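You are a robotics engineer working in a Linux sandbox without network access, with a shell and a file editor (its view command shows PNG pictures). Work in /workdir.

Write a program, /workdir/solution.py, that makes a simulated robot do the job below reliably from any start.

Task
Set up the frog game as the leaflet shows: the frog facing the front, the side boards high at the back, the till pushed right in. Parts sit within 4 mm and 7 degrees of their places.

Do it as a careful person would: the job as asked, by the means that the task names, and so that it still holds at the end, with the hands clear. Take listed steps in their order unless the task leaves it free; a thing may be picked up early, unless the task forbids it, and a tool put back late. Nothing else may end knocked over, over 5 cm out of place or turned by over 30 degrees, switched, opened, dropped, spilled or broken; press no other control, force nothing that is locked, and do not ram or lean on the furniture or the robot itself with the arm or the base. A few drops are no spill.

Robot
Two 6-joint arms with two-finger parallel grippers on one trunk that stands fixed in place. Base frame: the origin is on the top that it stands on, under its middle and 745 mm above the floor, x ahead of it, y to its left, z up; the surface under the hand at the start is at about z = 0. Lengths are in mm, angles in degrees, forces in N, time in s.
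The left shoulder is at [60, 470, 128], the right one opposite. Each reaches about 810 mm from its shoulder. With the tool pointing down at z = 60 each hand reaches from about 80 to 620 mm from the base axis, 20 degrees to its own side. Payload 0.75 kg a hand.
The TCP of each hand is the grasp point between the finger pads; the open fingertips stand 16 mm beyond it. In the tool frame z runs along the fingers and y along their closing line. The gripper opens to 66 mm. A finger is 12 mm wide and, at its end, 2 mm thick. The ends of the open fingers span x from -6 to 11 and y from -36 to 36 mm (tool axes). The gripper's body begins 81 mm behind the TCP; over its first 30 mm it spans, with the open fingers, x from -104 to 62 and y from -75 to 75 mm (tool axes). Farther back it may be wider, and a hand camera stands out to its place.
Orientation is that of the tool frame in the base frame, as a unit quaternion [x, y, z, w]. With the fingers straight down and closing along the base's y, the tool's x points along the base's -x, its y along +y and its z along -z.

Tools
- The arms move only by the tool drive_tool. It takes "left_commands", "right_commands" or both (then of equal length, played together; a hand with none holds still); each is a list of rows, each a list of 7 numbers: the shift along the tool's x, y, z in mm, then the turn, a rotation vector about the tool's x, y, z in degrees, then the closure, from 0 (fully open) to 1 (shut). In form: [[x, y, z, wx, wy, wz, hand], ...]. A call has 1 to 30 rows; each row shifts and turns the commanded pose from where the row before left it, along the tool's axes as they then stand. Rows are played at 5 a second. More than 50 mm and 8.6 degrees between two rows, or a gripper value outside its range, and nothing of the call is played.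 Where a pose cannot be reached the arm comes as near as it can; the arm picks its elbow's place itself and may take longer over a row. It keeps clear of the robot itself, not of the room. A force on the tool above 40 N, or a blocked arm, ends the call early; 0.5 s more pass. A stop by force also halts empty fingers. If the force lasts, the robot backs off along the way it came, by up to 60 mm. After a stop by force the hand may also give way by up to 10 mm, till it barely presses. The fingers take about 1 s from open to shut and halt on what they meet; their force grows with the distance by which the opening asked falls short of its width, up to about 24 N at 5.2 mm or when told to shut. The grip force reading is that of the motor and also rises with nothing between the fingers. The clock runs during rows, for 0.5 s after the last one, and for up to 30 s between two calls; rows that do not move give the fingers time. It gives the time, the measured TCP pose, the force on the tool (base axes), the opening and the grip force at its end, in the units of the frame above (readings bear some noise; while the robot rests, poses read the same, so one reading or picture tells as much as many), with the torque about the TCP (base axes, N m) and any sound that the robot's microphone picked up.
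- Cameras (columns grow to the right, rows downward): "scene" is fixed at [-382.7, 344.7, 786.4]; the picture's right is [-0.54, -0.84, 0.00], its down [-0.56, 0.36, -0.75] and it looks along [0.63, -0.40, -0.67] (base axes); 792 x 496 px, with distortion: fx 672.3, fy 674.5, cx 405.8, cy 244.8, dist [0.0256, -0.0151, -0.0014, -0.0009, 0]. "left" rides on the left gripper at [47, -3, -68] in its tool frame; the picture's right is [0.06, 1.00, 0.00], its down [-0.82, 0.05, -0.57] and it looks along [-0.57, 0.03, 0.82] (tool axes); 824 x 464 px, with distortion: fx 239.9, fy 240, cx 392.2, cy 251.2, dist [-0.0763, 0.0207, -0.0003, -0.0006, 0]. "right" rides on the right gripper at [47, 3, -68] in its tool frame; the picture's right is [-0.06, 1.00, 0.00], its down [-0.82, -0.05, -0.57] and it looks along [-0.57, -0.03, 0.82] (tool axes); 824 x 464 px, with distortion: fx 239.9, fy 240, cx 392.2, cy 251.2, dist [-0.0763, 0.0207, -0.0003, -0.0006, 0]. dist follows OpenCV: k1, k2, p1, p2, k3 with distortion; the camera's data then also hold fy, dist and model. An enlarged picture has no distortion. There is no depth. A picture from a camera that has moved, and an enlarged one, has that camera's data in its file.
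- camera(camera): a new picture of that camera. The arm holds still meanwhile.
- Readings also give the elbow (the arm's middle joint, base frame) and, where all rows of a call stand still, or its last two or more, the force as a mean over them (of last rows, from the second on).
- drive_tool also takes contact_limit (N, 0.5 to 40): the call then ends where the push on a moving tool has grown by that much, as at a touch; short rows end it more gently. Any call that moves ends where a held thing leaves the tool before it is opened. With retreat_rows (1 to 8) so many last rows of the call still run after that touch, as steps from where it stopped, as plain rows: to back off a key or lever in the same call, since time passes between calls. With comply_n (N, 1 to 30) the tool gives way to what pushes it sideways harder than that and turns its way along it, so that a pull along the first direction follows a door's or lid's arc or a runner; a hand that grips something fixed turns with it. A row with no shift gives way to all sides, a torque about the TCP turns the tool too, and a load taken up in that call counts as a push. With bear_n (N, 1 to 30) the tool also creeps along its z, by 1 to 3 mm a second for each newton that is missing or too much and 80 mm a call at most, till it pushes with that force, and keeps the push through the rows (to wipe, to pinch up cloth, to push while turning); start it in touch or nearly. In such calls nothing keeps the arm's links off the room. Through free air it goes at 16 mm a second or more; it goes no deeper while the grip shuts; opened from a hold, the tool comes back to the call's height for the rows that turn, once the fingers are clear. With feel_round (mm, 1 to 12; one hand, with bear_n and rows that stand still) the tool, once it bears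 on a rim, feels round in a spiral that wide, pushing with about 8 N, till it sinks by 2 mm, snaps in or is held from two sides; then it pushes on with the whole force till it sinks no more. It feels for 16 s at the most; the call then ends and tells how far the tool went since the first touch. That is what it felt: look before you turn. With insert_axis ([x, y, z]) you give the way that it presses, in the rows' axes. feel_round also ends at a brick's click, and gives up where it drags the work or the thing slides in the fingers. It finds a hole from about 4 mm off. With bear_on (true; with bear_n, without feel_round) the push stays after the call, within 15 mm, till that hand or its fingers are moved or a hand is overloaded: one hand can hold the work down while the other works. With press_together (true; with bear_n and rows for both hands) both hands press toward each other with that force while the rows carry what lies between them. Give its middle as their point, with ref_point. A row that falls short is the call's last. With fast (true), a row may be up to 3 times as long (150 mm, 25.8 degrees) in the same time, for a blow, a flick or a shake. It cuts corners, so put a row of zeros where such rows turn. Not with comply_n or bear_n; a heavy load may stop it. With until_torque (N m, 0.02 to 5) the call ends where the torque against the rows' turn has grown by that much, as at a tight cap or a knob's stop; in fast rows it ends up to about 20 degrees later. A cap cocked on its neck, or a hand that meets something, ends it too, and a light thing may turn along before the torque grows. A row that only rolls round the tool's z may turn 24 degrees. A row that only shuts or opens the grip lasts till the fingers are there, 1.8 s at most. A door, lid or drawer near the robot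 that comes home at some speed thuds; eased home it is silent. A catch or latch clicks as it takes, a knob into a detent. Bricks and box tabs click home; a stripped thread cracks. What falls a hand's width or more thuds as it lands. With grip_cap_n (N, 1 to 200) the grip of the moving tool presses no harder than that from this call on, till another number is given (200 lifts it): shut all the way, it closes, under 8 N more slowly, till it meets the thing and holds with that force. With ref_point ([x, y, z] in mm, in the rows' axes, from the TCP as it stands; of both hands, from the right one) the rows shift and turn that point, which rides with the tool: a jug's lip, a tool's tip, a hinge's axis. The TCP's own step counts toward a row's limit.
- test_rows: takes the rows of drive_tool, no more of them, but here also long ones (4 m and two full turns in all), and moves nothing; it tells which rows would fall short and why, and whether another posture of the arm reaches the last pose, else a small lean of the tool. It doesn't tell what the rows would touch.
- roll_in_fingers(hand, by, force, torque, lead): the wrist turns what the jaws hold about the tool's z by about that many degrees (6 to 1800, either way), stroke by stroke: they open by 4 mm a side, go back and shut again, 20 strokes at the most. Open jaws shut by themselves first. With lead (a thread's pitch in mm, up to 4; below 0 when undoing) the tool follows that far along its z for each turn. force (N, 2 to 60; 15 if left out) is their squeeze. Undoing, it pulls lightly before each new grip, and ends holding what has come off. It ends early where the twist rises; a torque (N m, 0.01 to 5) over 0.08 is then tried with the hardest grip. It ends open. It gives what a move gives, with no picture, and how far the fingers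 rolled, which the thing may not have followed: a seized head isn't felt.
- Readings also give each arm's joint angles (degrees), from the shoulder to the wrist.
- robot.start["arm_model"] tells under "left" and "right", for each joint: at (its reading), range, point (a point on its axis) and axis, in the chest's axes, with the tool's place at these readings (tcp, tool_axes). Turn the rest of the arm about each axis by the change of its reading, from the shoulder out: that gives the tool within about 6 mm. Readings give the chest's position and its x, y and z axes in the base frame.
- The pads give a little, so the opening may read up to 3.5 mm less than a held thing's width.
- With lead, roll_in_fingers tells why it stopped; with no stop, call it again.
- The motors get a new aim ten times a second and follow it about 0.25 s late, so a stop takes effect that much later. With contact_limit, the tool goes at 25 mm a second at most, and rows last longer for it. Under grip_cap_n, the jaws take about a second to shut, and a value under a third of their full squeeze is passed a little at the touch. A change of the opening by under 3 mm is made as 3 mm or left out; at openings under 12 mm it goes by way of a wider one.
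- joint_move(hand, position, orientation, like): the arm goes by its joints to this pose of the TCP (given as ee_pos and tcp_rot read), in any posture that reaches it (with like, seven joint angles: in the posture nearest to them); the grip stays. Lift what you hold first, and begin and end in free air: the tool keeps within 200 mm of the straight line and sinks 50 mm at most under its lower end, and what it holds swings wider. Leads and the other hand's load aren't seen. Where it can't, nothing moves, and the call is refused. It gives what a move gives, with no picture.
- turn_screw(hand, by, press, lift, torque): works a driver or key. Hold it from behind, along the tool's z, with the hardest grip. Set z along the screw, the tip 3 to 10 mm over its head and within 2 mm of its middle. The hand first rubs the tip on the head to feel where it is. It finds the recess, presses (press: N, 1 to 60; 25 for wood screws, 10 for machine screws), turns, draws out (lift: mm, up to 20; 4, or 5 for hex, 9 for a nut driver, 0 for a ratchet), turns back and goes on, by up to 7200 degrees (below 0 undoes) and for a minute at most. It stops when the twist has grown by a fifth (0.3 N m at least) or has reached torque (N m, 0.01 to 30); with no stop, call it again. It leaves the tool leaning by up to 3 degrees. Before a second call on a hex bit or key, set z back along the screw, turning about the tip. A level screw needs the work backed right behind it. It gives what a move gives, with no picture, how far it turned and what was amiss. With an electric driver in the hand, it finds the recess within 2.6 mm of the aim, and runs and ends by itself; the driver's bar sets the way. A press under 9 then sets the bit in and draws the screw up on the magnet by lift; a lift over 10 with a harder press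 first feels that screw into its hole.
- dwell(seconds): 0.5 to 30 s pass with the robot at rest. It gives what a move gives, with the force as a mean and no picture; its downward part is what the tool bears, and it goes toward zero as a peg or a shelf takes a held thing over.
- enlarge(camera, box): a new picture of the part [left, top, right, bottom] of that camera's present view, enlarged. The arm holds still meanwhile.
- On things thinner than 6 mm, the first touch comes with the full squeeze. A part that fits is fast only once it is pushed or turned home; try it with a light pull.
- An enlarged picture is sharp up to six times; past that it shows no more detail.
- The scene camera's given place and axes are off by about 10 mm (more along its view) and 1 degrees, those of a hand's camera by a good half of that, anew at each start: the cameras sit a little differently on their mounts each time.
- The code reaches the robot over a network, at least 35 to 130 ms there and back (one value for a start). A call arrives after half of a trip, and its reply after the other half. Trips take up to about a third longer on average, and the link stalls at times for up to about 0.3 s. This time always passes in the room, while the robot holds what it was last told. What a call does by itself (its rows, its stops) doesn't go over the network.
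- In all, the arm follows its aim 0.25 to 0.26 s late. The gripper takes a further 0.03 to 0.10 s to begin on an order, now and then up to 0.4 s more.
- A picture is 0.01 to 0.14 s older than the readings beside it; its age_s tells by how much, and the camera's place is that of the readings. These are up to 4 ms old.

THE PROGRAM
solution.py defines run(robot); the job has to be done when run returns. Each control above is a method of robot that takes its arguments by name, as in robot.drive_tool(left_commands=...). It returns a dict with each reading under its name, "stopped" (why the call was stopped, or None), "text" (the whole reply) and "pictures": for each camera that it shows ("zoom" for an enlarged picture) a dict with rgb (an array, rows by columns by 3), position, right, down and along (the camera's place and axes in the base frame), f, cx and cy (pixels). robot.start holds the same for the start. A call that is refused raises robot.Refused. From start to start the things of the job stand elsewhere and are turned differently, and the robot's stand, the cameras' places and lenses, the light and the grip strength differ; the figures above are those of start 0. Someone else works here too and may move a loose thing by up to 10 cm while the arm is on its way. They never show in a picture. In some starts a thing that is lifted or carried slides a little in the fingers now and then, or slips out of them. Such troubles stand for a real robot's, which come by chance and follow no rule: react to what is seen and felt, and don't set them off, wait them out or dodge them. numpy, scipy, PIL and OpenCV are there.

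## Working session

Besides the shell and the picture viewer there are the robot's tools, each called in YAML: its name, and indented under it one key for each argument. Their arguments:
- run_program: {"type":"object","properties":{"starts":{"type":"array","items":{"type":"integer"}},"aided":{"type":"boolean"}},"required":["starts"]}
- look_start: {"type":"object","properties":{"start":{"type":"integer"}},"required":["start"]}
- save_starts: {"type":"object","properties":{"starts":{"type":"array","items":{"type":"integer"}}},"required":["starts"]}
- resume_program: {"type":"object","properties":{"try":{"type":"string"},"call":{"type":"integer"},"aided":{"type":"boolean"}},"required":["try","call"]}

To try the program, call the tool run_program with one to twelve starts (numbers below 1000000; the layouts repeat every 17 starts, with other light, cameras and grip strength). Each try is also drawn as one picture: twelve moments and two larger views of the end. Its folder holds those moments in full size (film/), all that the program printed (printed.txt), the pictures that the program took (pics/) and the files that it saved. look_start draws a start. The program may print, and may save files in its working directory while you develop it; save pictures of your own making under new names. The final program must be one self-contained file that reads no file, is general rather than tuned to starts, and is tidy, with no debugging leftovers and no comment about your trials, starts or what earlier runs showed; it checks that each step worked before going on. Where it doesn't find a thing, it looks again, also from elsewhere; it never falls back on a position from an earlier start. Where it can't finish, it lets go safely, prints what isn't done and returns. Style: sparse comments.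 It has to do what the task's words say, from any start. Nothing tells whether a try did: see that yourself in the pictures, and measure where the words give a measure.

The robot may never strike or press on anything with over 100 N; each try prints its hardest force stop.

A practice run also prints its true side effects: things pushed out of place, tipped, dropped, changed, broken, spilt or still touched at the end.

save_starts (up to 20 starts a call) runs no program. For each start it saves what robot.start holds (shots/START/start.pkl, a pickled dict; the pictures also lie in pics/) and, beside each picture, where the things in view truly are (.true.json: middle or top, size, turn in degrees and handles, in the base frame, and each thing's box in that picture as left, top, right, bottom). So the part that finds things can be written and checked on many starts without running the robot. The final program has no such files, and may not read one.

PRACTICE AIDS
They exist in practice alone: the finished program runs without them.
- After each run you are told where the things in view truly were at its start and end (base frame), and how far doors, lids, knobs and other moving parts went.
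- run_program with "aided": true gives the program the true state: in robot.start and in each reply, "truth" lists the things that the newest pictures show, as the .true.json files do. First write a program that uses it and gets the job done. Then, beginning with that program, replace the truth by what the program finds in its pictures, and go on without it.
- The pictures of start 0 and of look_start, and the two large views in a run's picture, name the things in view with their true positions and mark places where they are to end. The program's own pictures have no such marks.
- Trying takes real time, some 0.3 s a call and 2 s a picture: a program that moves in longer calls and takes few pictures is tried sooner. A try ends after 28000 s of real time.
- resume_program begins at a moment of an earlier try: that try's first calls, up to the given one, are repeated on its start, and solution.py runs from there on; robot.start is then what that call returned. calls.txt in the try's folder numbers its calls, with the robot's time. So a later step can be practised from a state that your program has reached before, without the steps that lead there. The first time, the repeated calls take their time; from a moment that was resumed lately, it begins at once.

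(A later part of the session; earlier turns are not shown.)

```bash
cd /workdir; cat src/i_game.py
```

```text
# ---------------------------------------------------------------- handling the parts

class Hands(Table):
    """Picks parts up, passes them on, and puts them in their seats."""

    def taking_cost(self, arm, part, grasp, things):
        tool = part.T @ grasp.T
        cost = grasp.cost + arm.strain([tool, above(tool, 70)]) if tool[2, 2] < -0.2 else np.inf
        if cost < np.inf:
            hand = arm.hand_points(grasp.opening)
            tips = hand[:, 2] > 0
            cost += crowding(things + [(TABLE, np.eye(4))], apply(tool, hand[~tips]))
            cost += crowding(things, apply(tool, hand[tips]), 7)
        return cost

    def seating(self, arm, part, tool, opening):
        """The cost of seating the part with the tool at this pose in its frame, and the better seat."""
        hand, things, options = arm.hand_points(opening), self.obstacles(part), []
        for seat in part.seats:
            first, last = (self.cabinet @ seat @ part.way[k] @ tool for k in (0, -1))
            cost = arm.strain([shift(z=30) @ first, first, last])
            if cost < np.inf:
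                P = np.vstack([apply(T, hand[hand[:, 2] < 0]) for T in (first, last)])
                cost += crowding(things, P) if room(things, P) > 1 and MAST.distance(P) > 10 else np.inf
            options.append((cost, seat))
        return min(options, key=lambda o: o[0])

    def choose(self, part, arms, things, direct=True, indirect=True):
        """The best arm and grasp: one that leads straight to the seat, or else one for moving the part."""
        options = []
        for arm in arms:
            for grasp in part.grasps if direct else ():
                cost = self.taking_cost(arm, part, grasp, things) + 40 * (arm.hand != part.hand)
                if cost < np.inf:
                    options.append((cost + self.seating(arm, part, grasp.T, grasp.opening)[0], arm, grasp))
            for grasp in part.passing if indirect else ():
                askew = 0 if part in self.boards else 180 - tilt_of(grasp.T)
                options.append((self.taking_cost(arm, part, grasp, things) + 110 + 0.6 * askew, arm, grasp))
        cost, arm, grasp = min(options, key=lambda o: o[0], default=(np.inf, None, None))
        if cost == np.inf:
            raise Trouble(f"there is no grasp for the {part.name}")
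        log("plan", part.name, cost, arm.hand, grasp.T[:3, 3], to_vec(inv(turn(y=180)) @ grasp.T)[3:], grasp.width)
        return arm, grasp

    def close_on(self, arm, part, grasp):
        arm.grasp, hold = grasp, inv(arm.T) @ part.T
        arm.grip(0)
        log("grasp off", to_vec(hold @ grasp.T), "width", arm.width)
        if not arm.holds():
            part.lost = not self.other(arm).held
            raise Trouble(f"the {part.name} was not gripped")
        arm.held, arm.hold = part, grasp.squared(hold)
        part.racked, part.views = False, []

    def let_go(self, arm):
        part, arm.held = arm.held, None
        part.T = arm.T @ arm.hold
        arm.grip(min(arm.grasp.opening, arm.grasp.width + 12))
        arm.rise(40)
        arm.bias = np.zeros(6)

    def pick(self, part, direct=True):
        """Lifts the part and returns the arm that has it."""
        grasp = None
        try:
            for _ in range(4):
                before = part.T
                arm, grasp = self.choose(part, self.arms, self.obstacles(part), direct)
                self.park(self.other(arm))
                arm.opening = grasp.opening
                self.travel(arm, above(part.T @ grasp.T, 65))
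                self.refit(arm, part)
                if norm(to_vec(inv(before) @ part.T)) < 8:
                    break
            arm.approach(above(part.T @ grasp.T, 35))
            self.refit(arm, part)
            arm.go(part.T @ grasp.T, 8)
            self.close_on(arm, part, grasp)
        except Trouble:
            for other in set(part.grasps + part.passing) if grasp else ():
                other.cost += 25 * np.exp(-(norm(to_vec(inv(grasp.T) @ other.T)) / 20) ** 2)
            raise
        arm.rise(50)
        return arm

    def set_down(self, arm, things=()):
        """Puts the held part on a free patch of the table, as nearly upright as may be; a board as nearly flat."""
        part, things, body = arm.held, self.obstacles() + list(things), arm.body()
        now, hand = arm.T @ arm.hold, arm.hand_points(arm.grasp.opening)
        T = turn(x=90) if part in self.boards else np.eye(4)
        axis = unit(np.cross((T @ inv(arm.hold))[:3, 2], (0, 0, -1)))
        for tilt in range(0, 180, 3):
            tool = part.model.grounded(turn(*tilt * axis) @ T) @ inv(arm.hold)
            if apply(tool, hand[hand[:, 2] < 0])[:, 2].min() > 6 and tool[2, 2] < -0.6:
                break
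        options = []
        for x, y, yaw in product(range(200, 440, 30), range(190, 460, 30), range(-180, 180, 45)):
            goal = flat(x, y * arm.side, yaw_of(now) + yaw) @ tool
            options.append((0.1 * norm(goal[:2, 3] - now[:2, 3]) + 0.2 * abs(yaw), goal))
        goal = cheapest(options, lambda G: arm.strain([G, shift(z=70) @ G]), lambda G: crowding(things, apply(G, body), 40))
        if goal is None:
            raise Trouble(f"there is no room for the {part.name}")
        log("set down", part.name, tilt, goal[:3, 3])
        self.travel(arm, shift(z=45) @ goal)
        arm.go(shift(z=-2) @ goal, 8)
        self.let_go(arm)
        part.T, part.lost = flat(*(goal @ arm.hold)[:2, 3], yaw_of(goal @ arm.hold)) @ part.rest, tilt > 0

    def hand_over(self, giver):
        """Passes a board to the other hand, clear of the table's things, and returns that arm."""
        part, taker, things = giver.held, self.other(giver), self.obstacles()
        direct = taker.hand == part.hand
        in_hand = [(model, inv(giver.T @ giver.hold) @ T) for model, T in giver.things()[:3]]
        choice = [g for g in (part.grasps if direct else part.passing) if g.width < 10
                  and (not direct or self.seating(taker, part, g.T, g.opening)[0] < np.inf)]
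        grasp = min(choice, key=lambda g: g.cost + crowding(in_hand, apply(g.T, taker.hand_points(g.opening)), 25))
        holds = ((giver, inv(giver.hold), giver.body()), (taker, grasp.T, taker.hand_points(grasp.opening)))
        options = [(0.1 * z + 0.03 * abs(y) + 0.03 * abs(abs(yaw) - 90) + 0.7 * abs(roll), flat(x, y, yaw, z) @ turn(x=roll))
                   for x, y, z, yaw, roll in product((170, 210, 250, 290), (-40, 0, 40), (135, 160, 185, 210),
                                                     range(-170, 180, 20), range(-45, 46, 15))]
        T = cheapest(options, lambda T: sum(a.strain([T @ G, above(T @ G, 70)]) for a, G, _ in holds),
                     lambda T: sum(crowding(things, apply(T @ G, P), 35) for _, G, P in holds))
        if T is None:
            raise Trouble(f"the hands cannot meet to pass the {part.name}")
        log("meeting", T[:3, 3], yaw_of(T), tilt_of(T))
        at_meeting = giver.things(giver.solve(T @ inv(giver.hold)))
        self.watch(taker, part.model, T, T[:3, 1], things + at_meeting + giver.things(), apply(T, (0, 0, 30)))
        self.travel(giver, T @ inv(giver.hold))
        self.sight([giver, taker], part)
        giver.go(T @ inv(giver.hold), 15)
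        self.sight([giver, taker], part)
        _, grasp = self.choose(part, [taker], things + giver.things()[:3], direct, not direct)
        taker.opening = grasp.opening
        self.travel(taker, above(part.T @ grasp.T, 60))
        taker.approach(above(part.T @ grasp.T, 35))
        taker.go(part.T @ grasp.T, 8)
        self.close_on(taker, part, grasp)
        self.let_go(giver)
        self.park(giver)
        return taker

    def off_course(self, part, step=np.eye(4)):
        """How far the part's keys are from where this step of its way wants them, in the seat's axes."""
        return apply(inv(self.cabinet @ part.seat) @ part.T, part.keys) - apply(step, part.keys)

    def sits(self, part, slack=0.0):
        misses = [apply(inv(self.cabinet) @ part.T, part.keys) - apply(seat, part.keys) for seat in part.seats]
        log("sits", part.name, min(misses, key=lambda m: norm(m).max()).ravel())
        return norm(np.array(misses)).max(1).min() < part.play + slack

    def follow(self, arms, part, step, slack, via):
        """Takes the held part to a step of its way, with a second push if it lags a little. Tells whether it got there."""
        x, _, z = apply(step, part.keys[1]) - part.keys[1]
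        arm, pressing, push = arms[0], (max(x, 0), 0, min(z, 0)), np.zeros(3)
        for T in via:
            arm.go(self.cabinet @ part.seat @ T @ inv(arm.hold), 5)
        for allowed in (slack - 1, slack):
            arm.go(self.cabinet @ part.seat @ shift(*push) @ step @ inv(arm.hold), 5)
            self.sight(arms, part)
            lags = self.off_course(part, step) + pressing
            log("step", lags.ravel(), arm.force)
            lag = max(np.maximum(lags, (-np.inf, -np.inf, 0)), key=norm)
            if not allowed < norm(lag) < 7.8:
                break
            push = -np.clip(lag, -3, 3)
        return norm(lag) < slack

    def insert(self, arms, part, aside):
        """Lines the held part up and takes it along its way. Where it doesn't get in, it comes back out."""
        arm, done = arms[0], False
        first, *steps = [shift(*aside) @ step for step in part.way]
        for _ in range(3):
            arm.approach(self.cabinet @ part.seat @ first @ inv(arm.hold), apply(arm.hold, part.keys), 1.0)
            self.sight(arms, part)
            miss = self.off_course(part, first)
            log("lined up", miss.ravel(), aside)
            if norm(miss[:, :2]).max() < 1.3 and np.abs(miss[:, 2]).max() < 3:
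                break
        outside = arm.fk(arm.aim)
        try:
            done = all(self.follow(arms, part, step, 6.5 if step is steps[-1] else 4.4, part.feeling * (step is steps[-2]))
                       for step in steps)
        finally:
            if not done and arm.holds():
                arm.go(outside, 8)
        return done

    def place(self, arm, part):
        arms, T = [arm, self.other(arm)], self.cabinet @ part.seat @ part.way[0]
        tool, path = T @ inv(arm.hold), None
        things = [t for G in (tool, shift(z=30) @ tool, self.cabinet @ part.seat @ part.way[-1] @ inv(arm.hold))
                  for t in arm.things(arm.reach(G))]
        target = apply(T, (part.keys.mean(0) + part.model.skin.mean(0)) / 2)
        watch = lambda: self.watch(arms[1], part.model, T, tool[:3, 1], self.obstacles() + things + arm.things(), target)
        if abs(arm.T[1, 3]) > 150:
            watch()
            path = self.route(arm, arm.reach(shift(z=30) @ tool))
        if path:
            arm.play(path)
        else:
            self.park(arms[1])
            self.travel(arm, shift(z=30) @ tool)
            watch()
        self.sight(arms, part)
        if not any(self.insert(arms, part, aside) for aside in ((0, 0), (0, 0), (0, -1), (0, 1), (-1, 0))):
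            raise Trouble(f"the {part.name} does not go in")
        self.let_go(arm)
        if part is self.till:
            self.push_home(arms)
        else:
            self.sight(arms, part)

    def in_bay(self):
        miss = self.off_course(self.till)
        return not self.till.lost and miss[:, 1].min() > -76 and np.abs(miss[:, [0, 2]]).max() < 12

    def push_home(self, arms):
        """Pushes at the till's front with the shut fingers till it meets the cabinet."""
        arm, till = arms[0], self.till
        arm.opening, seat, options = 0, self.cabinet @ till.seat, []
        hand, things = arm.hand_points(0), self.obstacles(till) + arms[1].things()
        for yaw, lean in product((0, 90, 180, -90), range(-20, 21, 10)):
            tool = down(26, 0, 20, yaw, lean) @ shift(-3, 0, -16)
            P = apply(tool, hand)
            tool = shift(y=-8 - P[P[:, 2] < 42, 1].max()) @ tool
            ends = [seat @ shift(y=y) @ tool for y in (self.off_course(till)[:, 1].min() - 14, 0)]
            cost = arm.strain([shift(z=z) @ G for G in ends for z in (0, 60)])
            options.append((cost + crowding(things, np.vstack([apply(G, hand) for G in ends]), 25), tool))
        tool = min(options, key=lambda o: o[0])[1]
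        at = lambda y, z=0: self.cabinet @ till.seat @ shift(0, y, z) @ tool
        for beyond in (3, 6, 10):
            out = self.off_course(till)[:, 1].min() - 12
            arm.opening = 0
            self.travel(arm, at(out, 50))
            arm.go(at(out), 10)
            arm.go(at(beyond), 4)
            short = (inv(self.cabinet) @ (arm.T - at(0)))[1, 3]
            log("pushed", to_vec(inv(at(0)) @ arm.T), arm.force, short)
            arm.go(at(min(short, 0) - 15), 8)
            arm.rise(50)
            till.T = self.cabinet @ till.seat @ shift(y=min(short, 0))
            arm.grip(40)
            self.sight(arms, till)
            if self.off_course(till)[:, 1].min() > -1.5:
                return


# ---------------------------------------------------------------- the job

POST, PIVOT = np.array([131.1, -84.5, TOP + 22]), np.array([-54.0, 35.0])
UP = np.array([0, 0, 1])


class Game(Hands):
    def turned(self, angle):
        """The cabinet as it stands after a pull at its front right post has turned it by the angle."""
        return self.cabinet @ shift(*PIVOT) @ turn(z=angle) @ shift(*-PIVOT)

    def watch_cabinet(self, arm, things):
        self.watch(arm, CABINET, self.cabinet, UP, self.obstacles() + things, apply(self.cabinet, TOP * UP))

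    def turn_cabinet(self, wanted):
        """Turns the cabinet by its front right post till wanted(), the angle still to go, is used up."""
        arm, options = self.right, []
        for grasp in grasps(CABINET, shift(*POST), 10, ALONG, 15, 32, leans=range(-30, 31, 10)):
            ends = [T @ grasp.T for T in (self.cabinet, self.turned(wanted()))]
            cost = grasp.cost + arm.strain([shift(z=z) @ G for G in ends for z in (0, 70)])
            options.append((cost + crowding(self.obstacles(), apply(ends[0], HAND), 25), grasp))
        grasp = arm.grasp = min(options, key=lambda o: o[0])[1]
        self.park(self.left)
        arm.opening = grasp.opening
        self.travel(arm, shift(z=70) @ self.cabinet @ grasp.T)
        self.watch_cabinet(self.left, [t for a in (0, wanted()) for t in arm.things(arm.reach(self.turned(a) @ grasp.T))]
                           + arm.things())
        self.sight(self.arms)
        arm.approach(shift(z=40) @ self.cabinet @ grasp.T)
        arm.go(self.cabinet @ grasp.T, 8)
        arm.grip(0)
        log("post", arm.width, wanted())
        if not arm.holds():
            raise Trouble("the cabinet's post was not gripped")
        lever = POST[:2] - PIVOT
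        for _ in range(14):
            angle = np.clip(wanted(), -7, 7)
            if abs(angle) < 1:
                break
            goal, before = self.turned(angle) @ grasp.T, arm.T[:3, 3]
            goal[:3, 3] += arm.fk(arm.aim)[:3, 3] - (self.cabinet @ grasp.T)[:3, 3]
            arm.go(goal, 6)
            dx, dy, _ = (arm.T[:3, 3] - before) @ self.cabinet[:3, :3]
            self.move_cabinet(self.turned(np.degrees((lever[0] * dy - lever[1] * dx) / (lever @ lever))))
            self.sight(self.arms, loose=3)
            log("turned", angle, self.cabinet[:2, 3], yaw_of(self.cabinet), arm.force, arm.T[:3, 3] - arm.fk(arm.aim)[:3, 3])
        arm.go(arm.T, 6)
        arm.grip(grasp.opening)
        arm.rise(70)
        self.sight(self.arms, loose=3)

    def clear_lane(self):
        """The robot's own mast may stand where the till has to start from; then the cabinet is turned away."""
        till = self.till
        lane = np.vstack([apply(till.seat @ step, TILL.skin) for step in till.way])

        def wanted(gap=12):
            return next((a for a in range(45) if MAST.distance(apply(self.turned(a), lane)) > gap), 45)

        if wanted(8) > 0:
            swept = [(CABINET, self.turned(a)) for a in np.linspace(0, wanted() + 3, 5)]
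            if room(swept, apply(till.T, TILL.skin)) < 30:
                self.set_down(self.pick(till, direct=False), swept)
            self.turn_cabinet(wanted)

    def turn_back(self, start):
        """Brings the cabinet back near to where it stood, as far as the mast lets it."""
        knob = apply(self.till.seat, TILL.skin)

        def wanted(distance=36, angle=20):
            near = lambda T: norm(T[:2, 3] - start[:2, 3]) < distance and abs(yaw_of(inv(start) @ T)) < angle
            stop = lambda T: near(T) or MAST.distance(apply(T, knob)) < 8
            return next((a for a in range(0, -45, -1) if stop(self.turned(a))), 0)

        if wanted(43, 25) < 0:
            self.turn_cabinet(wanted)

    def fit_in(self, part):
        """Takes the part one stage on, from wherever it is."""
        arm = next((a for a in self.arms if a.held), None)
        if arm is None:
            if part.lost:
                self.find(part)
                part.seated = self.sits(part)
            if part is self.till and self.in_bay():
                self.park(self.left)
                self.watch(self.left, TILL, part.T, UP, self.obstacles() + self.right.things(), part.T[:3, 3])
                self.push_home(self.arms)
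                part.seated = self.sits(part)
                return
            if part.seated:
                return
            if part is self.till:
                self.clear_lane()
            arm = self.pick(part)
        cost, part.seat = self.seating(arm, part, inv(arm.hold), arm.grasp.opening)
        if cost < np.inf:
            self.place(arm, part)
            part.seated = self.sits(part)
            part.lost = not (part.seated or part is self.till)
        elif part in self.boards and part.passing:
            self.hand_over(arm)
        else:
            self.set_down(arm)

    def recover(self):
        """Takes stock after a trouble and gets the hands clear. Small parts are put down for a new grasp."""
        for arm in self.arms:
            arm.read(arm.robot.dwell(seconds=1))
            if arm.held and not arm.holds():
                part, arm.held = arm.held, None
                part.T = arm.T @ arm.hold
                part.lost = not (part is self.till and self.in_bay())
        for arm in self.arms:
            close = arm.opening == 0 or room(self.things(), apply(arm.T, arm.body())) < 40
            if not arm.held:
                arm.grip(min(arm.width + 14, OPEN))
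            if close:
                with suppress(Trouble):
                    arm.rise(70)
        for arm in self.arms:
            if not arm.held:
                self.park(arm)
        if self.astray:
            self.find_cabinet_again()
        for arm in self.arms:
            if arm.held and arm.held not in self.boards:
                self.set_down(arm)

    def attempt(self, step, *args):
        """Runs a step, and recovers if it fails. Tells whether it went without trouble."""
        for action in [lambda: step(*args)] + [self.recover] * 3:
            try:
                action()
                return action != self.recover
            except (Trouble, ValueError, self.left.robot.Refused) as trouble:
                print(str(trouble)[:150])
                log("" if isinstance(trouble, Trouble) else __import__("traceback").format_exc())
                log("TROUBLE" + "2" * (action == self.recover), trouble)
        return False

    def inspect(self):
        """Looks at the game from both sides and notes which parts have left their places."""
        for arm in self.arms:
            self.park(arm)
        for arm in self.arms:
            self.watch_cabinet(arm, self.other(arm).things())
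        for part in self.parts:
            if part.seated and part is not self.till:
                try:
                    self.sight(self.arms, part)
                    part.lost = not self.sits(part, 2.5)
                except Trouble:
                    part.lost = True
                part.seated = not part.lost

    def free_hands(self):
        for arm in self.arms:
            if arm.held:
                self.set_down(arm)

    def get_bearings(self):
        self.cabinet = calibrate(self.arms)

    def assemble(self):
        if not any(self.attempt(self.get_bearings) for _ in range(2)):
            return
        start = self.cabinet
        self.attempt(self.survey, self.parts[:4] + [self.till])
        self.attempt(self.find_rack)
        for _ in range(3):
            for part in self.parts:
                failures = 0
                for _ in range(10):
                    if not part.seated and failures < 5:
                        log("=====", part.name)
                        failures += not self.attempt(self.fit_in, part)
                any(self.attempt(self.free_hands) for _ in range(3))
            any(self.attempt(self.turn_back, start) for _ in range(2))
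            log("===== inspect")
            self.attempt(self.inspect)
            if all(part.seated for part in self.parts):
                break
        log("cabinet moved", to_vec(inv(start) @ self.cabinet))


def run(robot):
    game = Game(robot)
    game.assemble()
    for arm in game.arms:
        game.attempt(game.park, arm)
    missing = [part.name for part in game.parts if not part.seated]
    print("Not in place: " + ", ".join(missing) if missing else "The frog game is set up.")
    return game  # DEV
```

```bash
cd /workdir/dev; cat evalfind.py; cat exp2.py; cat rec.py; cat summ.py; ls ../runs | tail -40
```

```text
"""replays the searches of run 032: python evalfind.py half [names]"""
import re
from off import *
KEY={'frog':'brass frog','bridge':'little bridge','board':'sloping side board'}
def cases(run):
    d=load(run); shots={s['n']:s for s in d['shots']}; cur=''; pend=[]; out=[]; sv=[]
    for l in open(run+'/log.txt'):
        if l.startswith('====='): cur=l[6:].strip()
        elif l.startswith('  spot'): pend=[]; out.append((cur,pend))
        elif l.startswith('   [') and ' find ' in l: pend.append(shots[int(l.split()[1])])
        elif l.startswith('   [') and ' survey ' in l: sv.append(shots[int(l.split()[1])])
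    return d,[c for c in out if len(c[1])],sv
def setup(d,run,sv):
    r=Rob(); r.start=dict(d['start'],pictures={h:loadpic(f"{run}/pics/000_{h}.png") for h in ('left','right')})
    g=Game(r); g.cabinet=d['C']
    for s in sv:
        if g.leaflet is None: g.leaflet=find_leaflet(view(d,s).add(CABINET,[Frame(g.cabinet)],False))
    return g
def known(d,g,S):
    state={}
    for s in d['shots']:
        if s['n']<=S[-1]['n']:
            for name in {t['name'] for t in s['truth']}: state[name]=[t for t in s['truth'] if t['name']==name]
    c=state['frog game cabinet'][0]; o=np.r_[d['C'][:2,3]-c['centre'][:2],0]
    return state,o
if __name__=='__main__':
  if len(sys.argv)>3: exec(sys.argv[3],fg.__dict__)
  for run in sorted(glob.glob('/workdir/runs/032_*'))[int(sys.argv[1])::2]:
    d,C,sv=cases(run); g=setup(d,run,sv); res=[]; cnt={}
    for name,S in C:
        key=KEY[name.split()[-1]]
        if name.split()[-1] not in sys.argv[2]: continue
        part=[p for p in g.parts if p.name==name][0]; state,o=known(d,g,S)
        tr=[t for t in state[key] if t['tilt']>20]
        V=[view(d,s) for s in S]
        vis=lambda t,v:(lambda P:P[0,2]>50 and v.inside(v.project(P),15)[0] and v.project(P)[0,1]<215)(apply(inv(chained(v.chain)),[t['centre']+o]))
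        nv=max([sum(vis(t,v) for v in V) for t in tr],default=0); k=(name,tuple(tuple(t['centre']) for t in tr),nv>0)
        cnt[k]=cnt.get(k,0)+1
        if cnt[k]>(3 if nv else 1): continue
        for p in g.parts: p.lost=True
        things=[(NAMES[n][0],flat(*(o+t['centre'])[:2],t['yaw']+NAMES[n][1])@shift(*NAMES[n][2])@shift(z=TOP*(t['centre'][2]>70))) for n in NAMES if n in state and 'cabinet' not in n for t in state[n] if t['tilt']<20 and (n!=key or tr or t['centre'][2]>70)]
        for v in V:
            for m,T in things+g.obstacles()[:None if getattr(fg,'FEET',1) else -2]: v.add(m,[Frame(T)],False)
        rests=[shift(z=z)@T for z in (0,TOP+3) for T in part.tumbles]; L=[]
        fg.log=lambda *a: L.append(a[1])
        T=spot(V,part.model,rests,part.yaws,g.supported(part.model),ANYHOW)
        if T is None: r='none'
        else:
            t=min(state[key],key=lambda t:norm(apply(T,part.model.middle)-o-t['centre'])); e=norm(apply(T,part.model.middle)-o-t['centre'])
            r='ok' if e<9 and abs(tilt_of(T)-t['tilt'])<8 else f'BAD({e:.0f},{tilt_of(T):.0f}/{t["tilt"]})'
        print(run[-3:],S[0]['n'],name,'seen by',nv if tr else 'up',r,[(a,int(d_)) for a,b,c_,d_ in L[-1][:2]],flush=True)
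"""experiment: topples parts, to try the recovery"""
import rec
from rec import *
class Done(BaseException): pass
pick0=fg.Hands.pick; did=set()
def pick(self,part,direct=True):
    arm=pick0(self,part,direct)
    if part.name in did or part.name not in ('frog','left bridge','right bridge','left side board'): return arm
    did.add(part.name); rng=np.random.default_rng(int(abs(self.cabinet[0,3])*1000)+len(did))
    if part in self.boards:
        self.set_down(arm); part.lost=True; raise Trouble('TOPPLED board')
    T=arm.fk(arm.aim); body=arm.body(); things=self.obstacles()+[(TABLE,np.eye(4))]
    for _ in range(300):
        a=rng.uniform(0,6.3); G=shift(*T[:3,3])@turn(*rng.uniform(55,75)*np.array([np.cos(a),np.sin(a),0]))@shift(*-T[:3,3])@T
        G=shift(z=rng.uniform(0,25))@G; q=arm.solve(G)
        if q is not None and room(things,arm.points(q,body))>12:
            path=self.route(arm,q)
            if path: arm.play(path); break
    try: arm.grip(OPEN)
    except Trouble as t: raise Trouble('TOPPLED '+part.name)
    raise Trouble('TOPPLED? '+part.name)
fg.Hands.pick=pick
def assemble(self):
    self.attempt(self.get_bearings); self.attempt(self.survey,self.parts[:4]+[self.till]); self.attempt(self.find_rack)
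    for part in [self.parts[k] for k in (0,2,3,6)]:
        failures=0
        for _ in range(12):
            if not part.seated and failures<6: rec.log('=====',part.name); failures+=not self.attempt(self.fit_in,part)
        any(self.attempt(self.free_hands) for _ in range(3))
fg.Game.assemble=assemble
fg.print=lambda *a: rec.log('PRINT',*a) if not a[0].startswith('Not in') else print(*a)
run=rec.main
"""development recorder: patches fg with logging"""
from vz import *
import fg, time
T0=[0]; LOG=[]; SHOTS=[]; MOVES=[]
def log(*a):
    with open('log.txt','a') as f: print(*[np.round(x,2) if isinstance(x,(float,np.floating)) else x for x in a],file=f)
fg.log=log
_look=fg.Arm.look; _play=fg.Arm.play; TAG=['']
def look(self,*a,**k):
    v=_look(self,*a,**k)
    SHOTS.append(dict(tag=TAG[0],hand=self.hand,q=self.q-self.offsets,T=self.T,mount=self.mount.T,width=self.width,truth=self.robot.last.get('truth'),n=self.robot.n))
    v.n=self.robot.n
    return v
def play(self,path):
    try: _play(self,path)
    except fg.Trouble as t:
        log('STOP',self.robot.n,self.hand,t,'|',' '.join(l for l in self.robot.lastdrive['text'].split('\n') if not l.startswith(('left_','right_','chest')))[:300]); raise
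    finally:
        MOVES.append((self.hand,self.robot.n,self.aim.copy(),self.q.copy(),self.bias.copy(),self.lead.copy(),self.force))
fg.Arm.look=look; fg.Arm.play=play
class Spy:
    def __init__(s,r): s._r=r; s.start=r.start; s.Refused=r.Refused; s.n=0; s.last=r.start
    def __getattr__(s,k):
        f=getattr(s._r,k)
        def g(**kw):
            s.n+=1; s.last=f(**kw)
            if k=='drive_tool': s.lastdrive=s.last
            if 't' in s.last: T0[0]=s.last['t']
            return s.last
        return g
def dump(**k): pickle.dump(dict(shots=SHOTS,moves=MOVES,**k),open('data.pkl','wb'))

def show(v,tag,model=None,T=None):
    if T is not None: v.add(model,[Frame(T)])
    os.makedirs('v',exist_ok=True); im=draw(v,1,most=500)
    if T is not None: v.things.pop()
    pass; cv2.imwrite(f'v/{v.n:03d}_{tag}.jpg',im[...,::-1],[1,88])
    log('   [',v.n,tag,'] t',T0[0])
import os
fg.show=show
def main(robot):
    t0=time.time(); robot=Spy(robot); G=[]; init=fg.Game.__init__; fg.Game.__init__=lambda s,r:(G.append(s),init(s,r))[1]
    try: fg.run(robot)
    except Exception:
        import traceback; log(traceback.format_exc()); raise
    finally:
        g=G[0]; dump(C=g.cabinet,start={k:v for k,v in robot.start.items() if k!='pictures'},offsets={a.hand:a.offsets for a in (g.left,g.right)},mounts={a.hand:a.mount.T for a in (g.left,g.right)})
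        print(round(time.time()-t0),'s real')
"""summary of a run: python summ.py 023"""
import sys,glob,re,pickle,numpy as np
sys.path.insert(0,'/workdir/dev')
for run in sorted(glob.glob(f'/workdir/runs/{sys.argv[1]}_*'),key=lambda r:int(r.split('start')[1])):
    L=open(run+'/log.txt').read(); out=[]; cur='';n=''
    for l in L.split('\n'):
        if l.startswith('====='): cur=l[6:]
        elif l.startswith('   ['): n=l.split()[1]
        elif l.startswith(('TROUBLE','FORCED')): out.append(f'\n    {cur}@{n}: '+re.sub(r'stopped in row|; the comm.*|\(the read.*|the |arm was stopped:|\((left|right) hand\)','',l)[:100])
        elif l.startswith('set down') and 'till' not in l: out.append('\n    '+l)
        elif l.startswith(('Traceback','cabinet moved')): out.append(' | '+l[:60])
    P=open(run+'/printed.txt').read().strip().split('\n')
    print(run.split('start')[1],f'(L{int(run.split("start")[1])%17})',[l for l in P if l.startswith(('Not in','The frog game'))],re.findall(r'\] t ([\d.]+)',L)[-1:],*out)
026_start518
026_start519
026_start520
026_start521
026_start522
026_start529
026_start532
026_start533
027_start600
027_start601
028_start0
029_start519
030_start515
030_start516
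030_start517
030_start519
030_start524
030_start525
030_start526
030_start527
030_start528
030_start532
030_start546
030_start547
031_start503
031_start518
031_start519
031_start520
031_start525
031_start528
031_start529
031_start546
032_start548
032_start550
032_start552
032_start555
032_start557
032_start560
032_start561
032_start563
```

```bash
cd /workdir/runs; for r in 02[0-9]_* 03[01]_*; do if [ -f $r/log.txt ]; then n=$(grep -c "^TROUBLE.*slipped" $r/log.txt); if [ $n -gt 0 ]; then echo "$r $(grep '^TROUBLE.*slipped' $r/log.txt | sed 's/TROUBLE the//; s/has slipped.*//' | tr '\n' ',') $(grep -h '^Not in\|^The frog game' $r/printed.txt)"; fi; fi; done; ls -d 02[0-9]_* 03[01]_* | wc -l; cd ../dev; python summ.py 032
```

```text
73
548 (L4) ['Not in place: paddle wheel, left bridge, back board, right side board, left side board, till'] ['2489.9'] 
    frog@96: TROUBLE TOPPLED frog 
    left bridge@167: TROUBLE TOPPLED left bridge 
    left bridge@267: TROUBLE left bridge was not found 
    left bridge@359: TROUBLE left bridge was not found 
    left bridge@385: TROUBLE left bridge was not gripped 
    left bridge@459: TROUBLE left bridge is not where it was 
    left bridge@574: TROUBLE left bridge is not where it should be 
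    right bridge@592: TROUBLE TOPPLED right bridge 
    right bridge@658: TROUBLE right bridge is not where it should be 
    set down left side board 39 [394.04 429.73  43.47] 
    left side board@686: TROUBLE TOPPLED board 
    left side board@907: TROUBLE left side board does not go in 
    left side board@1087: TROUBLE left side board does not go in 
    left side board@1246: TROUBLE left side board does not go in 
    left side board@1423: TROUBLE left side board does not go in 
    left side board@1563: TROUBLE left side board does not go in 
    set down left side board 0 [272.8  401.53  17.97]
550 (L6) ['Not in place: paddle wheel, left bridge, right bridge, back board, right side board, till'] ['1688.2'] 
    frog@101: TROUBLE TOPPLED frog 
    left bridge@193: TROUBLE TOPPLED left bridge 
    left bridge@291: TROUBLE left bridge was not found 
    left bridge@358: TROUBLE left   22 : force on tool passed its limit at 42 N  
    left bridge@358: TROUBLE left   20 : force on tool passed its limit at 58 N  
    left bridge@358: TROUBLE left   21 : force on tool passed its limit at 45 N  
    left bridge@358: TROUBLE left   23 : force on tool passed its limit at 44 N  
    right bridge@406: TROUBLE TOPPLED right bridge 
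    right bridge@452: TROUBLE right   10 : force on tool passed its limit at 43 N  
    right bridge@465: TROUBLE right bridge is not where it was 
    right bridge@559: TROUBLE right bridge was not found 
    right bridge@651: TROUBLE right bridge was not found 
    right bridge@686: TROUBLE right bridge is not where it was 
    set down left side board 39 [344.92 455.53  42.6 ] 
    left side board@700: TROUBLE TOPPLED board
552 (L8) ['Not in place: frog, paddle wheel, left bridge, right bridge, back board, right side board, till'] ['2368.7'] 
    frog@104: TROUBLE TOPPLED frog 
    frog@128: TROUBLE right arm has no free way 
    frog@128: TROUBLE right arm has no free way 
    frog@128: TROUBLE right arm has no free way 
    frog@128: TROUBLE right arm has no free way 
    frog@128: TROUBLE right arm has no free way 
    left bridge@157: TROUBLE TOPPLED left bridge 
    left bridge@255: TROUBLE left bridge was not found 
    left bridge@347: TROUBLE left bridge was not found 
    set down left bridge 18 [ 290.16 -430.51   32.35] 
    left bridge@448: TROUBLE there is no grasp for left bridge 
    left bridge@448: TROUBLE there is no grasp for left bridge 
    left bridge@448: TROUBLE there is no grasp for left bridge 
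    right bridge@470: TROUBLE TOPPLED right bridge 
    right bridge@569: TROUBLE right bridge was not found 
    right bridge@664: TROUBLE right bridge was not found 
    right bridge@757: TROUBLE right bridge was not found 
    right bridge@853: TROUBLE right bridge was not found 
    right bridge@947: TROUBLE right bridge was not found 
    set down left side board 39 [322.41 397.57  42.13] 
    left side board@960: TROUBLE TOPPLED board
555 (L11) ['Not in place: paddle wheel, right bridge, back board, right side board, till'] ['807.4'] 
    frog@106: TROUBLE TOPPLED frog 
    set down frog 48 [ 409.77 -422.74   31.05] 
    left bridge@204: TROUBLE TOPPLED left bridge 
    right bridge@274: TROUBLE there is no grasp for right bridge 
    right bridge@274: TROUBLE there is no grasp for right bridge 
    right bridge@274: TROUBLE there is no grasp for right bridge 
    right bridge@274: TROUBLE there is no grasp for right bridge 
    right bridge@274: TROUBLE there is no grasp for right bridge 
    right bridge@274: TROUBLE there is no grasp for right bridge 
    set down left side board 39 [302.78 437.42  42.63] 
    left side board@311: TROUBLE TOPPLED board
557 (L13) ['Not in place: paddle wheel, left bridge, back board, right side board, till'] ['2150.9'] 
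    frog@110: TROUBLE TOPPLED frog 
    set down frog 30 [ 295.37 -229.43   26.43] 
    frog@163: TROUBLE right   7 : held thing left tool 
    left bridge@238: TROUBLE TOPPLED left bridge 
    left bridge@336: TROUBLE left bridge was not found 
    left bridge@428: TROUBLE left bridge was not found 
    left bridge@519: TROUBLE left bridge was not found 
    left bridge@610: TROUBLE left bridge was not found 
    left bridge@666: TROUBLE left   7 : force on tool passed its limit at 40 N  
    right bridge@686: TROUBLE TOPPLED right bridge 
    right bridge@785: TROUBLE right bridge was not found 
    right bridge@808: TROUBLE right   10 : force on tool passed its limit at 44 N  
    right bridge@825: TROUBLE right   9 : force on tool passed its limit at 50 N  
    right bridge@842: TROUBLE right   7 : force on tool passed its limit at 40 N  
    set down right bridge 21 [ 234.87 -282.9    27.09] 
    set down left side board 39 [351.75 429.3   42.73] 
    left side board@928: TROUBLE TOPPLED board
560 (L16) ['Not in place: paddle wheel, back board, right side board, till'] ['1353.2'] 
    frog@98: TROUBLE frog is not where it was 
    frog@121: TROUBLE TOPPLED frog 
    set down frog 78 [ 409.16 -183.13   34.48] 
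    set down frog 39 [ 408.72 -181.65   29.48] 
    left bridge@261: TROUBLE TOPPLED left bridge 
    set down left bridge 39 [ 352.58 -442.18   57.87] 
    right bridge@355: TROUBLE right bridge is not where it was 
    right bridge@376: TROUBLE TOPPLED right bridge 
    set down right bridge 18 [ 379.17 -342.24   31.77] 
    right bridge@431: TROUBLE right bridge is not where it was 
    right bridge@472: TROUBLE right bridge is not where it should be 
    set down right bridge 3 [ 349.83 -349.04   30.56] 
    set down left side board 39 [449.91 415.69  42.09] 
    left side board@545: TROUBLE TOPPLED board
561 (L0) ['Not in place: paddle wheel, left bridge, back board, right side board, till'] ['1681.9'] 
    frog@97: TROUBLE TOPPLED frog 
    left bridge@173: TROUBLE TOPPLED left bridge 
    left bridge@200: TROUBLE left bridge is not where it was 
    left bridge@295: TROUBLE left bridge was not found 
    left bridge@390: TROUBLE left bridge was not found 
    left bridge@486: TROUBLE left bridge was not found 
    left bridge@583: TROUBLE left bridge was not found 
    right bridge@597: TROUBLE TOPPLED right bridge 
    set down right bridge 18 [ 290.34 -250.49   31.63] 
    set down left side board 39 [388.9  412.13  42.44] 
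    left side board@705: TROUBLE TOPPLED board
563 (L2) ['Not in place: paddle wheel, left bridge, back board, right side board, left side board, till'] ['2206.6'] 
    frog@96: TROUBLE TOPPLED frog 
    frog@124: TROUBLE right   6 : held thing left tool 
    left bridge@195: TROUBLE TOPPLED left bridge 
    left bridge@295: TROUBLE left bridge was not found 
    left bridge@387: TROUBLE left bridge was not found 
    left bridge@479: TROUBLE left bridge was not found 
    left bridge@573: TROUBLE left bridge was not found 
    left bridge@666: TROUBLE left bridge was not found 
    right bridge@679: TROUBLE TOPPLED right bridge 
    set down right bridge 60 [ 383.69 -276.47   24.52] 
    right bridge@769: TROUBLE right arm does not reach 
    set down right bridge 9 [ 322.58 -199.17   33.56] 
    set down left side board 39 [381.35 462.65  42.91] 
    left side board@839: TROUBLE TOPPLED board 
    left side board@867: TROUBLE left side board is not where it was 
    left side board@933: TROUBLE left   12 : force on tool passed its limit at 40 N  
    left side board@975: TROUBLE left   11 : force on tool passed its limit at 40 N  
    left side board@1057: TROUBLE left   12 : force on tool passed its limit at 40 N  
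    left side board@1100: TROUBLE left   15 : force on tool passed its limit at 40 N  
    set down left side board 0 [296.4  492.81  14.34] 
    left side board@1100: TROUBLE left   1 : force on tool passed its limit at 52 N 
```

```bash
cd /workdir/dev; for k in 021 022 023 024 025 026 030 031; do echo "== $k"; python summ.py $k 2>/dev/null | grep -v "^[0-9]* (L[0-9]*) \['The frog game is set up.'\] \['[0-9.]*'\] *| cabinet moved[^\n]*$" | grep -i "left tool\|slipped\|Not in" | cut -c1-110; done; grep -h "left the tool\|held thing" ../runs/02*/log.txt ../runs/03[01]*/log.txt | grep -c TROUBLE
```

```text
== 021
== 022
    left side board@360: TROUBLE left   7 : held thing left tool 
== 023
    till@411: TROUBLE right   8 : held thing left tool 
== 024
    till@722: TROUBLE right   8 : held thing left tool 
    till@901: TROUBLE right   7 : held thing left tool 
    till@576: TROUBLE right   7 : held thing left tool  | cabinet moved [21.09 32.69 -0.28 -0.04 -0.03 15.09]
    back board@249: TROUBLE left   6 : held thing left tool 
== 025
== 026
    right side board@318: TROUBLE left   7 : held thing left tool 
== 030
    till@536: TROUBLE right   9 : held thing left tool  | cabinet moved [16.02 21.82  0.38  0.04 -0.01 10.51]
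    left side board@636: TROUBLE left   7 : held thing left tool  | cabinet moved [ 8.45 10.27  0.03  0.03  0.
== 031
    right side board@166: TROUBLE left   6 : held thing left tool 
    right side board@192: TROUBLE left   7 : held thing left tool 
    right side board@156: TROUBLE left   7 : held thing left tool
15
```

```bash
cd /workdir/runs; for f in $(grep -l "held thing left" 0[12]*/log.txt 03[012]*/log.txt); do echo "--- $f"; grep -B3 "^STOP.*held thing left" $f | cut -c1-150 | grep -v "^   \["; done 2>/dev/null | head -120
```

```text
--- 020_start252/log.txt
lined up [0.57 1.99 1.07 0.57 1.92 0.92]
  approach [-0.77 -0.17  2.07 -0.82 -0.18  2.05]
STOP 78 right the right arm was stopped: stopped in row 6 (right hand): the held thing left the tool; the commanded pose is now the measured one | t: 
--- 020_start288/log.txt
refit frog 0.78 [-0.18 -0.28  0.18 -0.01 -0.03 -0.19]
grasp off [-1.16 -0.84  0.11 -0.05 -0.13  0.47] width 53.6
STOP 63 right the right arm was stopped: stopped in row 6 (right hand): the held thing left the tool; the commanded pose is now the measured one | t: 
--
refit paddle wheel 0.84 [-0.04 -0.02 -0.01 -0.01 -0.01 -0.03]
grasp off [-0.09  0.24 -0.07  0.13  0.28  0.15] width 56.8
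STOP 79 right the right arm was stopped: stopped in row 8 (right hand): the held thing left the tool; the commanded pose is now the measured one | t: 
--- 022_start396/log.txt
refit left side board 0.93 [-0.35 -0.38 -0.05 -0.    0.01  0.05]
grasp off [-0.14 -1.5  -0.66 -0.06  0.03 -0.12] width 5.0
STOP 364 left the left arm was stopped: stopped in row 7 (left hand): the held thing left the tool; the commanded pose is now the measured one | t: 65
--- 023_start501/log.txt
refit till 0.85 [-0.31 -0.1  -0.    0.02  0.07  0.03]
grasp off [ 0.88 -0.31  0.43  0.02  0.31 -0.05] width 7.1
STOP 415 right the right arm was stopped: stopped in row 8 (right hand): the held thing left the tool; the commanded pose is now the measured one | t:
--- 024_start520/log.txt
refit till 0.86 [ 0.29  0.19  0.01  0.02  0.04 -0.01]
grasp off [-0.44 -0.93  0.37  0.33  0.1   0.06] width 7.1
STOP 726 right the right arm was stopped: stopped in row 8 (right hand): the held thing left the tool; the commanded pose is now the measured one | t:
--
refit till 0.83 [ 0.48  0.02  0.08  0.02  0.04 -0.13]
grasp off [ 0.16 -0.39  1.46 -0.02  0.19  0.2 ] width 7.1
STOP 905 right the right arm was stopped: stopped in row 7 (right hand): the held thing left the tool; the commanded pose is now the measured one | t:
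--- 024_start531/log.txt
grasp off [ 0.94 -1.65  0.96 -0.02 -0.21 -0.22] width 7.2
set down till 0 [ 221.94 -354.45   34.95]
  route right 25 [array([ 222., -354.,   80.])]
STOP 581 right the right arm was stopped: stopped in row 7 (right hand): the held thing left the tool; the commanded pose is now the measured one | t:
--- 024_start532/log.txt
refit back board 0.89 [-0.37  0.02  0.    0.01 -0.    0.03]
grasp off [-0.92  0.12 -0.8  -0.14 -0.16  0.01] width 5.2
STOP 253 left the left arm was stopped: stopped in row 6 (left hand): the held thing left the tool; the commanded pose is now the measured one | t: 46
--- 026_start518/log.txt
refit right side board 0.95 [ 0.26 -0.01 -0.01 -0.01  0.    0.01]
grasp off [-0.31 -0.89  1.35  0.37  0.37 -0.05] width 4.9
STOP 322 left the left arm was stopped: stopped in row 7 (left hand): the held thing left the tool; the commanded pose is now the measured one | t: 57
--- 030_start532/log.txt
refit till 0.89 [-0.53 -0.4  -0.04  0.   -0.05  0.03]
grasp off [-0.77 -0.82  0.61 -0.08 -0.25  0.13] width 7.2
STOP 540 right the right arm was stopped: stopped in row 9 (right hand): the held thing left the tool; the commanded pose is now the measured one | t:
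--- 030_start546/log.txt
refit left side board 0.96 [ 0.75 -0.06 -0.3  -0.    0.03 -0.06]
grasp off [-0.86 -0.16 -0.25  0.08  0.17 -0.06] width 4.8
STOP 640 left the left arm was stopped: stopped in row 7 (left hand): the held thing left the tool; the commanded pose is now the measured one | t: 95
--- 031_start518/log.txt
refit right side board 0.94 [ 0.02  0.04  0.01 -0.03  0.   -0.02]
grasp off [ 1.35  0.04  0.28 -0.05 -0.08 -0.12] width 4.9
STOP 170 left the left arm was stopped: stopped in row 6 (left hand): the held thing left the tool; the commanded pose is now the measured one | t: 28
--
refit right side board 0.93 [ 0.1   0.12  0.05  0.01 -0.    0.07]
grasp off [ 0.57 -0.13 -0.03  0.26 -0.17  0.26] width 4.9
STOP 196 left the left arm was stopped: stopped in row 7 (left hand): the held thing left the tool; the commanded pose is now the measured one | t: 33
--- 031_start520/log.txt
refit right side board 0.96 [ 0.41  0.3  -0.   -0.   -0.   -0.13]
grasp off [ 1.13  0.91 -1.4   0.07 -0.09 -0.36] width 4.8
STOP 160 left the left arm was stopped: stopped in row 7 (left hand): the held thing left the tool; the commanded pose is now the measured one | t: 27
--- 032_start557/log.txt
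refit frog 0.89 [-0.35 -0.1  -0.01 -0.11  0.01 -0.07]
grasp off [ 0.26  1.47  0.65 -0.31  0.06 -0.04] width 53.6
STOP 167 right the right arm was stopped: stopped in row 7 (right hand): the held thing left the tool; the commanded pose is now the measured one | t:
--- 032_start563/log.txt
refit frog 0.86 [ 0.03 -0.23 -0.16  0.09  0.1  -0.09]
grasp off [-0.14  1.03  0.15 -0.06  0.16 -0.19] width 53.6
STOP 128 right the right arm was stopped: stopped in row 6 (right hand): the held thing left the tool; the commanded pose is now the measured one | t:
```

```bash
cd /workdir; cat tools/ed.py; cat build.sh; cat tools/strip.py; cd dev; (python evalfind.py 0 bridge > /tmp/e0.txt 2>&1 & python evalfind.py 1 bridge > /tmp/e1.txt 2>&1; wait); cat /tmp/e0.txt /tmp/e1.txt
```

```text
def sub(path,old,new,count=1):
    path='/workdir/src/'+path; s=open(path).read(); assert old in s,(path,old); open(path,'w').write(s.replace(old,new,count))
def between(path,a,b,new):
    path='/workdir/src/'+path; s=open(path).read(); i=s.index(a); j=s.index(b,i) if b else len(s); open(path,'w').write(s[:i]+new+s[j:])
#!/bin/bash
cd /workdir; cat src/[a-z]_*.py > dev/fg.py
"""writes the self-contained program: python tools/strip.py OUT"""
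import ast,glob,sys,re
src=''.join(open(f).read() for f in sorted(glob.glob('/workdir/src/[a-z]_*.py')))
lines=src.split('\n'); drop=set()
def dev(n):
    if isinstance(n,ast.Expr) and isinstance(n.value,ast.Call) and getattr(n.value.func,'id','') in ('log','show'): return True
    if isinstance(n,ast.For) and all(dev(b) for b in n.body): return True
    return isinstance(n,ast.stmt) and n.lineno==n.end_lineno and lines[n.lineno-1].endswith('# DEV')
for n in ast.walk(ast.parse(src)):
    if isinstance(n,ast.stmt) and dev(n): drop|=set(range(n.lineno-1,n.end_lineno))
out='\n'.join(l for i,l in enumerate(lines) if i not in drop).rstrip()+'\n'
assert not re.search(r'\b(log|show)\(',out.replace('np.log(','')) and 'DEV' not in out
compile(out,'x','exec'); open(sys.argv[1],'w').write(out); print(len(out.split('\n')),'lines')
548 184 left bridge seen by 2 ok [(1.96, 89), (1.93, 89)]
548 193 left bridge seen by 2 ok [(1.73, 97), (1.71, 98)]
548 201 left bridge seen by 2 BAD(10,93/90) [(1.97, 93), (1.9, 90)]
548 219 left bridge seen by 0 none [(1.13, 132), (1.09, 86)]
548 398 left bridge seen by 2 BAD(8,73/90) [(1.86, 73), (1.82, 71)]
548 407 left bridge seen by 2 BAD(13,89/90) [(1.71, 89), (1.7, 89)]
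548 415 left bridge seen by 2 none [(1.51, 88), (1.44, 91)]
548 432 left bridge seen by 0 none [(1.41, 27), (1.24, 100)]
548 609 right bridge seen by 2 BAD(14,94/90) [(1.81, 94), (1.8, 94)]
548 673 right bridge seen by up none []
552 174 left bridge seen by 2 ok [(1.84, 92), (1.04, 162)]
552 182 left bridge seen by 2 BAD(2,81/90) [(1.89, 81), (1.14, 7)]
552 190 left bridge seen by 2 BAD(4,72/90) [(1.78, 72)]
552 199 left bridge seen by 0 none []
552 402 left bridge seen by 2 none [(1.55, 99), (1.45, 174)]
552 411 left bridge seen by 2 ok [(1.62, 88), (1.55, 88)]
552 419 left bridge seen by 2 ok [(1.65, 93), (0.99, 167)]
552 435 left bridge seen by 0 none [(1.26, 9), (1.25, 168)]
552 487 right bridge seen by 1 none [(1.35, 91), (1.26, 92)]
552 496 right bridge seen by 2 none [(1.39, 95), (1.26, 158)]
552 506 right bridge seen by 1 none [(1.34, 7), (1.29, 13)]
552 548 right bridge seen by 0 none [(0.81, 123), (0.69, 134)]
557 254 left bridge seen by 2 ok [(1.66, 90), (1.66, 89)]
557 263 left bridge seen by 2 ok [(1.64, 89), (0.62, 133)]
557 272 left bridge seen by 2 ok [(1.71, 87), (1.69, 87)]
557 280 left bridge seen by 0 none [(1.15, 6), (1.11, 177)]
557 703 right bridge seen by 2 ok [(1.7, 89), (1.37, 2)]
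557 712 right bridge seen by 2 ok [(1.6, 86), (1.51, 108)]
557 720 right bridge seen by 1 BAD(936,158/90) [(1.57, 158), (1.5, 53)]
557 754 right bridge seen by 0 none []
557 872 right bridge seen by 1 none [(1.14, 167), (1.03, 163)]
561 190 left bridge seen by 2 BAD(14,96/90) [(1.67, 96), (1.63, 129)]
561 210 left bridge seen by 0 none [(1.29, 167), (1.24, 6)]
561 246 left bridge seen by 1 none [(1.43, 6), (1.41, 119)]
561 267 left bridge seen by 1 none [(1.36, 19), (1.34, 29)]
561 614 right bridge seen by 2 ok [(1.98, 85), (1.17, 135)]
561 622 right bridge seen by 2 BAD(2,99/90) [(1.7, 99), (1.66, 98)]
561 648 right bridge seen by 2 none [(1.68, 94), (1.6, 91)]
550 210 left bridge seen by 1 none [(1.48, 109), (1.25, 96)]
550 218 left bridge seen by 1 none [(1.28, 100), (1.26, 99)]
550 226 left bridge seen by 0 none [(1.29, 137), (1.19, 3)]
550 235 left bridge seen by 2 ok [(1.86, 85), (1.82, 84)]
550 423 right bridge seen by 2 ok [(1.6, 88), (1.56, 88)]
550 431 right bridge seen by 2 ok [(1.6, 87), (1.59, 88)]
550 439 right bridge seen by 2 ok [(1.84, 85), (1.21, 89)]
550 519 right bridge seen by 0 none [(1.37, 3), (1.34, 3)]
555 222 left bridge seen by 2 BAD(3,103/90) [(1.68, 103), (1.66, 103)]
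560 278 left bridge seen by 2 BAD(9,139/146) [(2.29, 139), (2.28, 140)]
560 302 left bridge seen by up BAD(9,1/0) [(2.18, 1), (2.14, 5)]
560 365 right bridge seen by up ok [(2.36, 1), (2.36, 2)]
560 396 right bridge seen by 2 ok [(2.09, 82), (2.08, 83)]
560 423 right bridge seen by 2 BAD(9,93/90) [(1.84, 93), (1.82, 93)]
560 442 right bridge seen by 2 BAD(10,88/90) [(2.0, 88), (1.99, 88)]
563 214 left bridge seen by 1 BAD(9,71/90) [(1.8, 71), (1.78, 75)]
563 223 left bridge seen by 1 none [(1.48, 40), (1.48, 77)]
563 231 left bridge seen by 1 none [(1.3, 72), (1.29, 72)]
563 256 left bridge seen by 0 none []
563 696 right bridge seen by 2 none [(1.64, 73), (1.55, 32)]
563 704 right bridge seen by 2 BAD(9,81/90) [(1.92, 81), (1.88, 81)]
563 713 right bridge seen by 2 BAD(8,75/90) [(2.13, 75), (1.71, 86)]
563 745 right bridge seen by 2 none [(1.86, 76), (1.74, 81)]
563 784 right bridge seen by 2 ok [(1.84, 85), (1.14, 132)]
```

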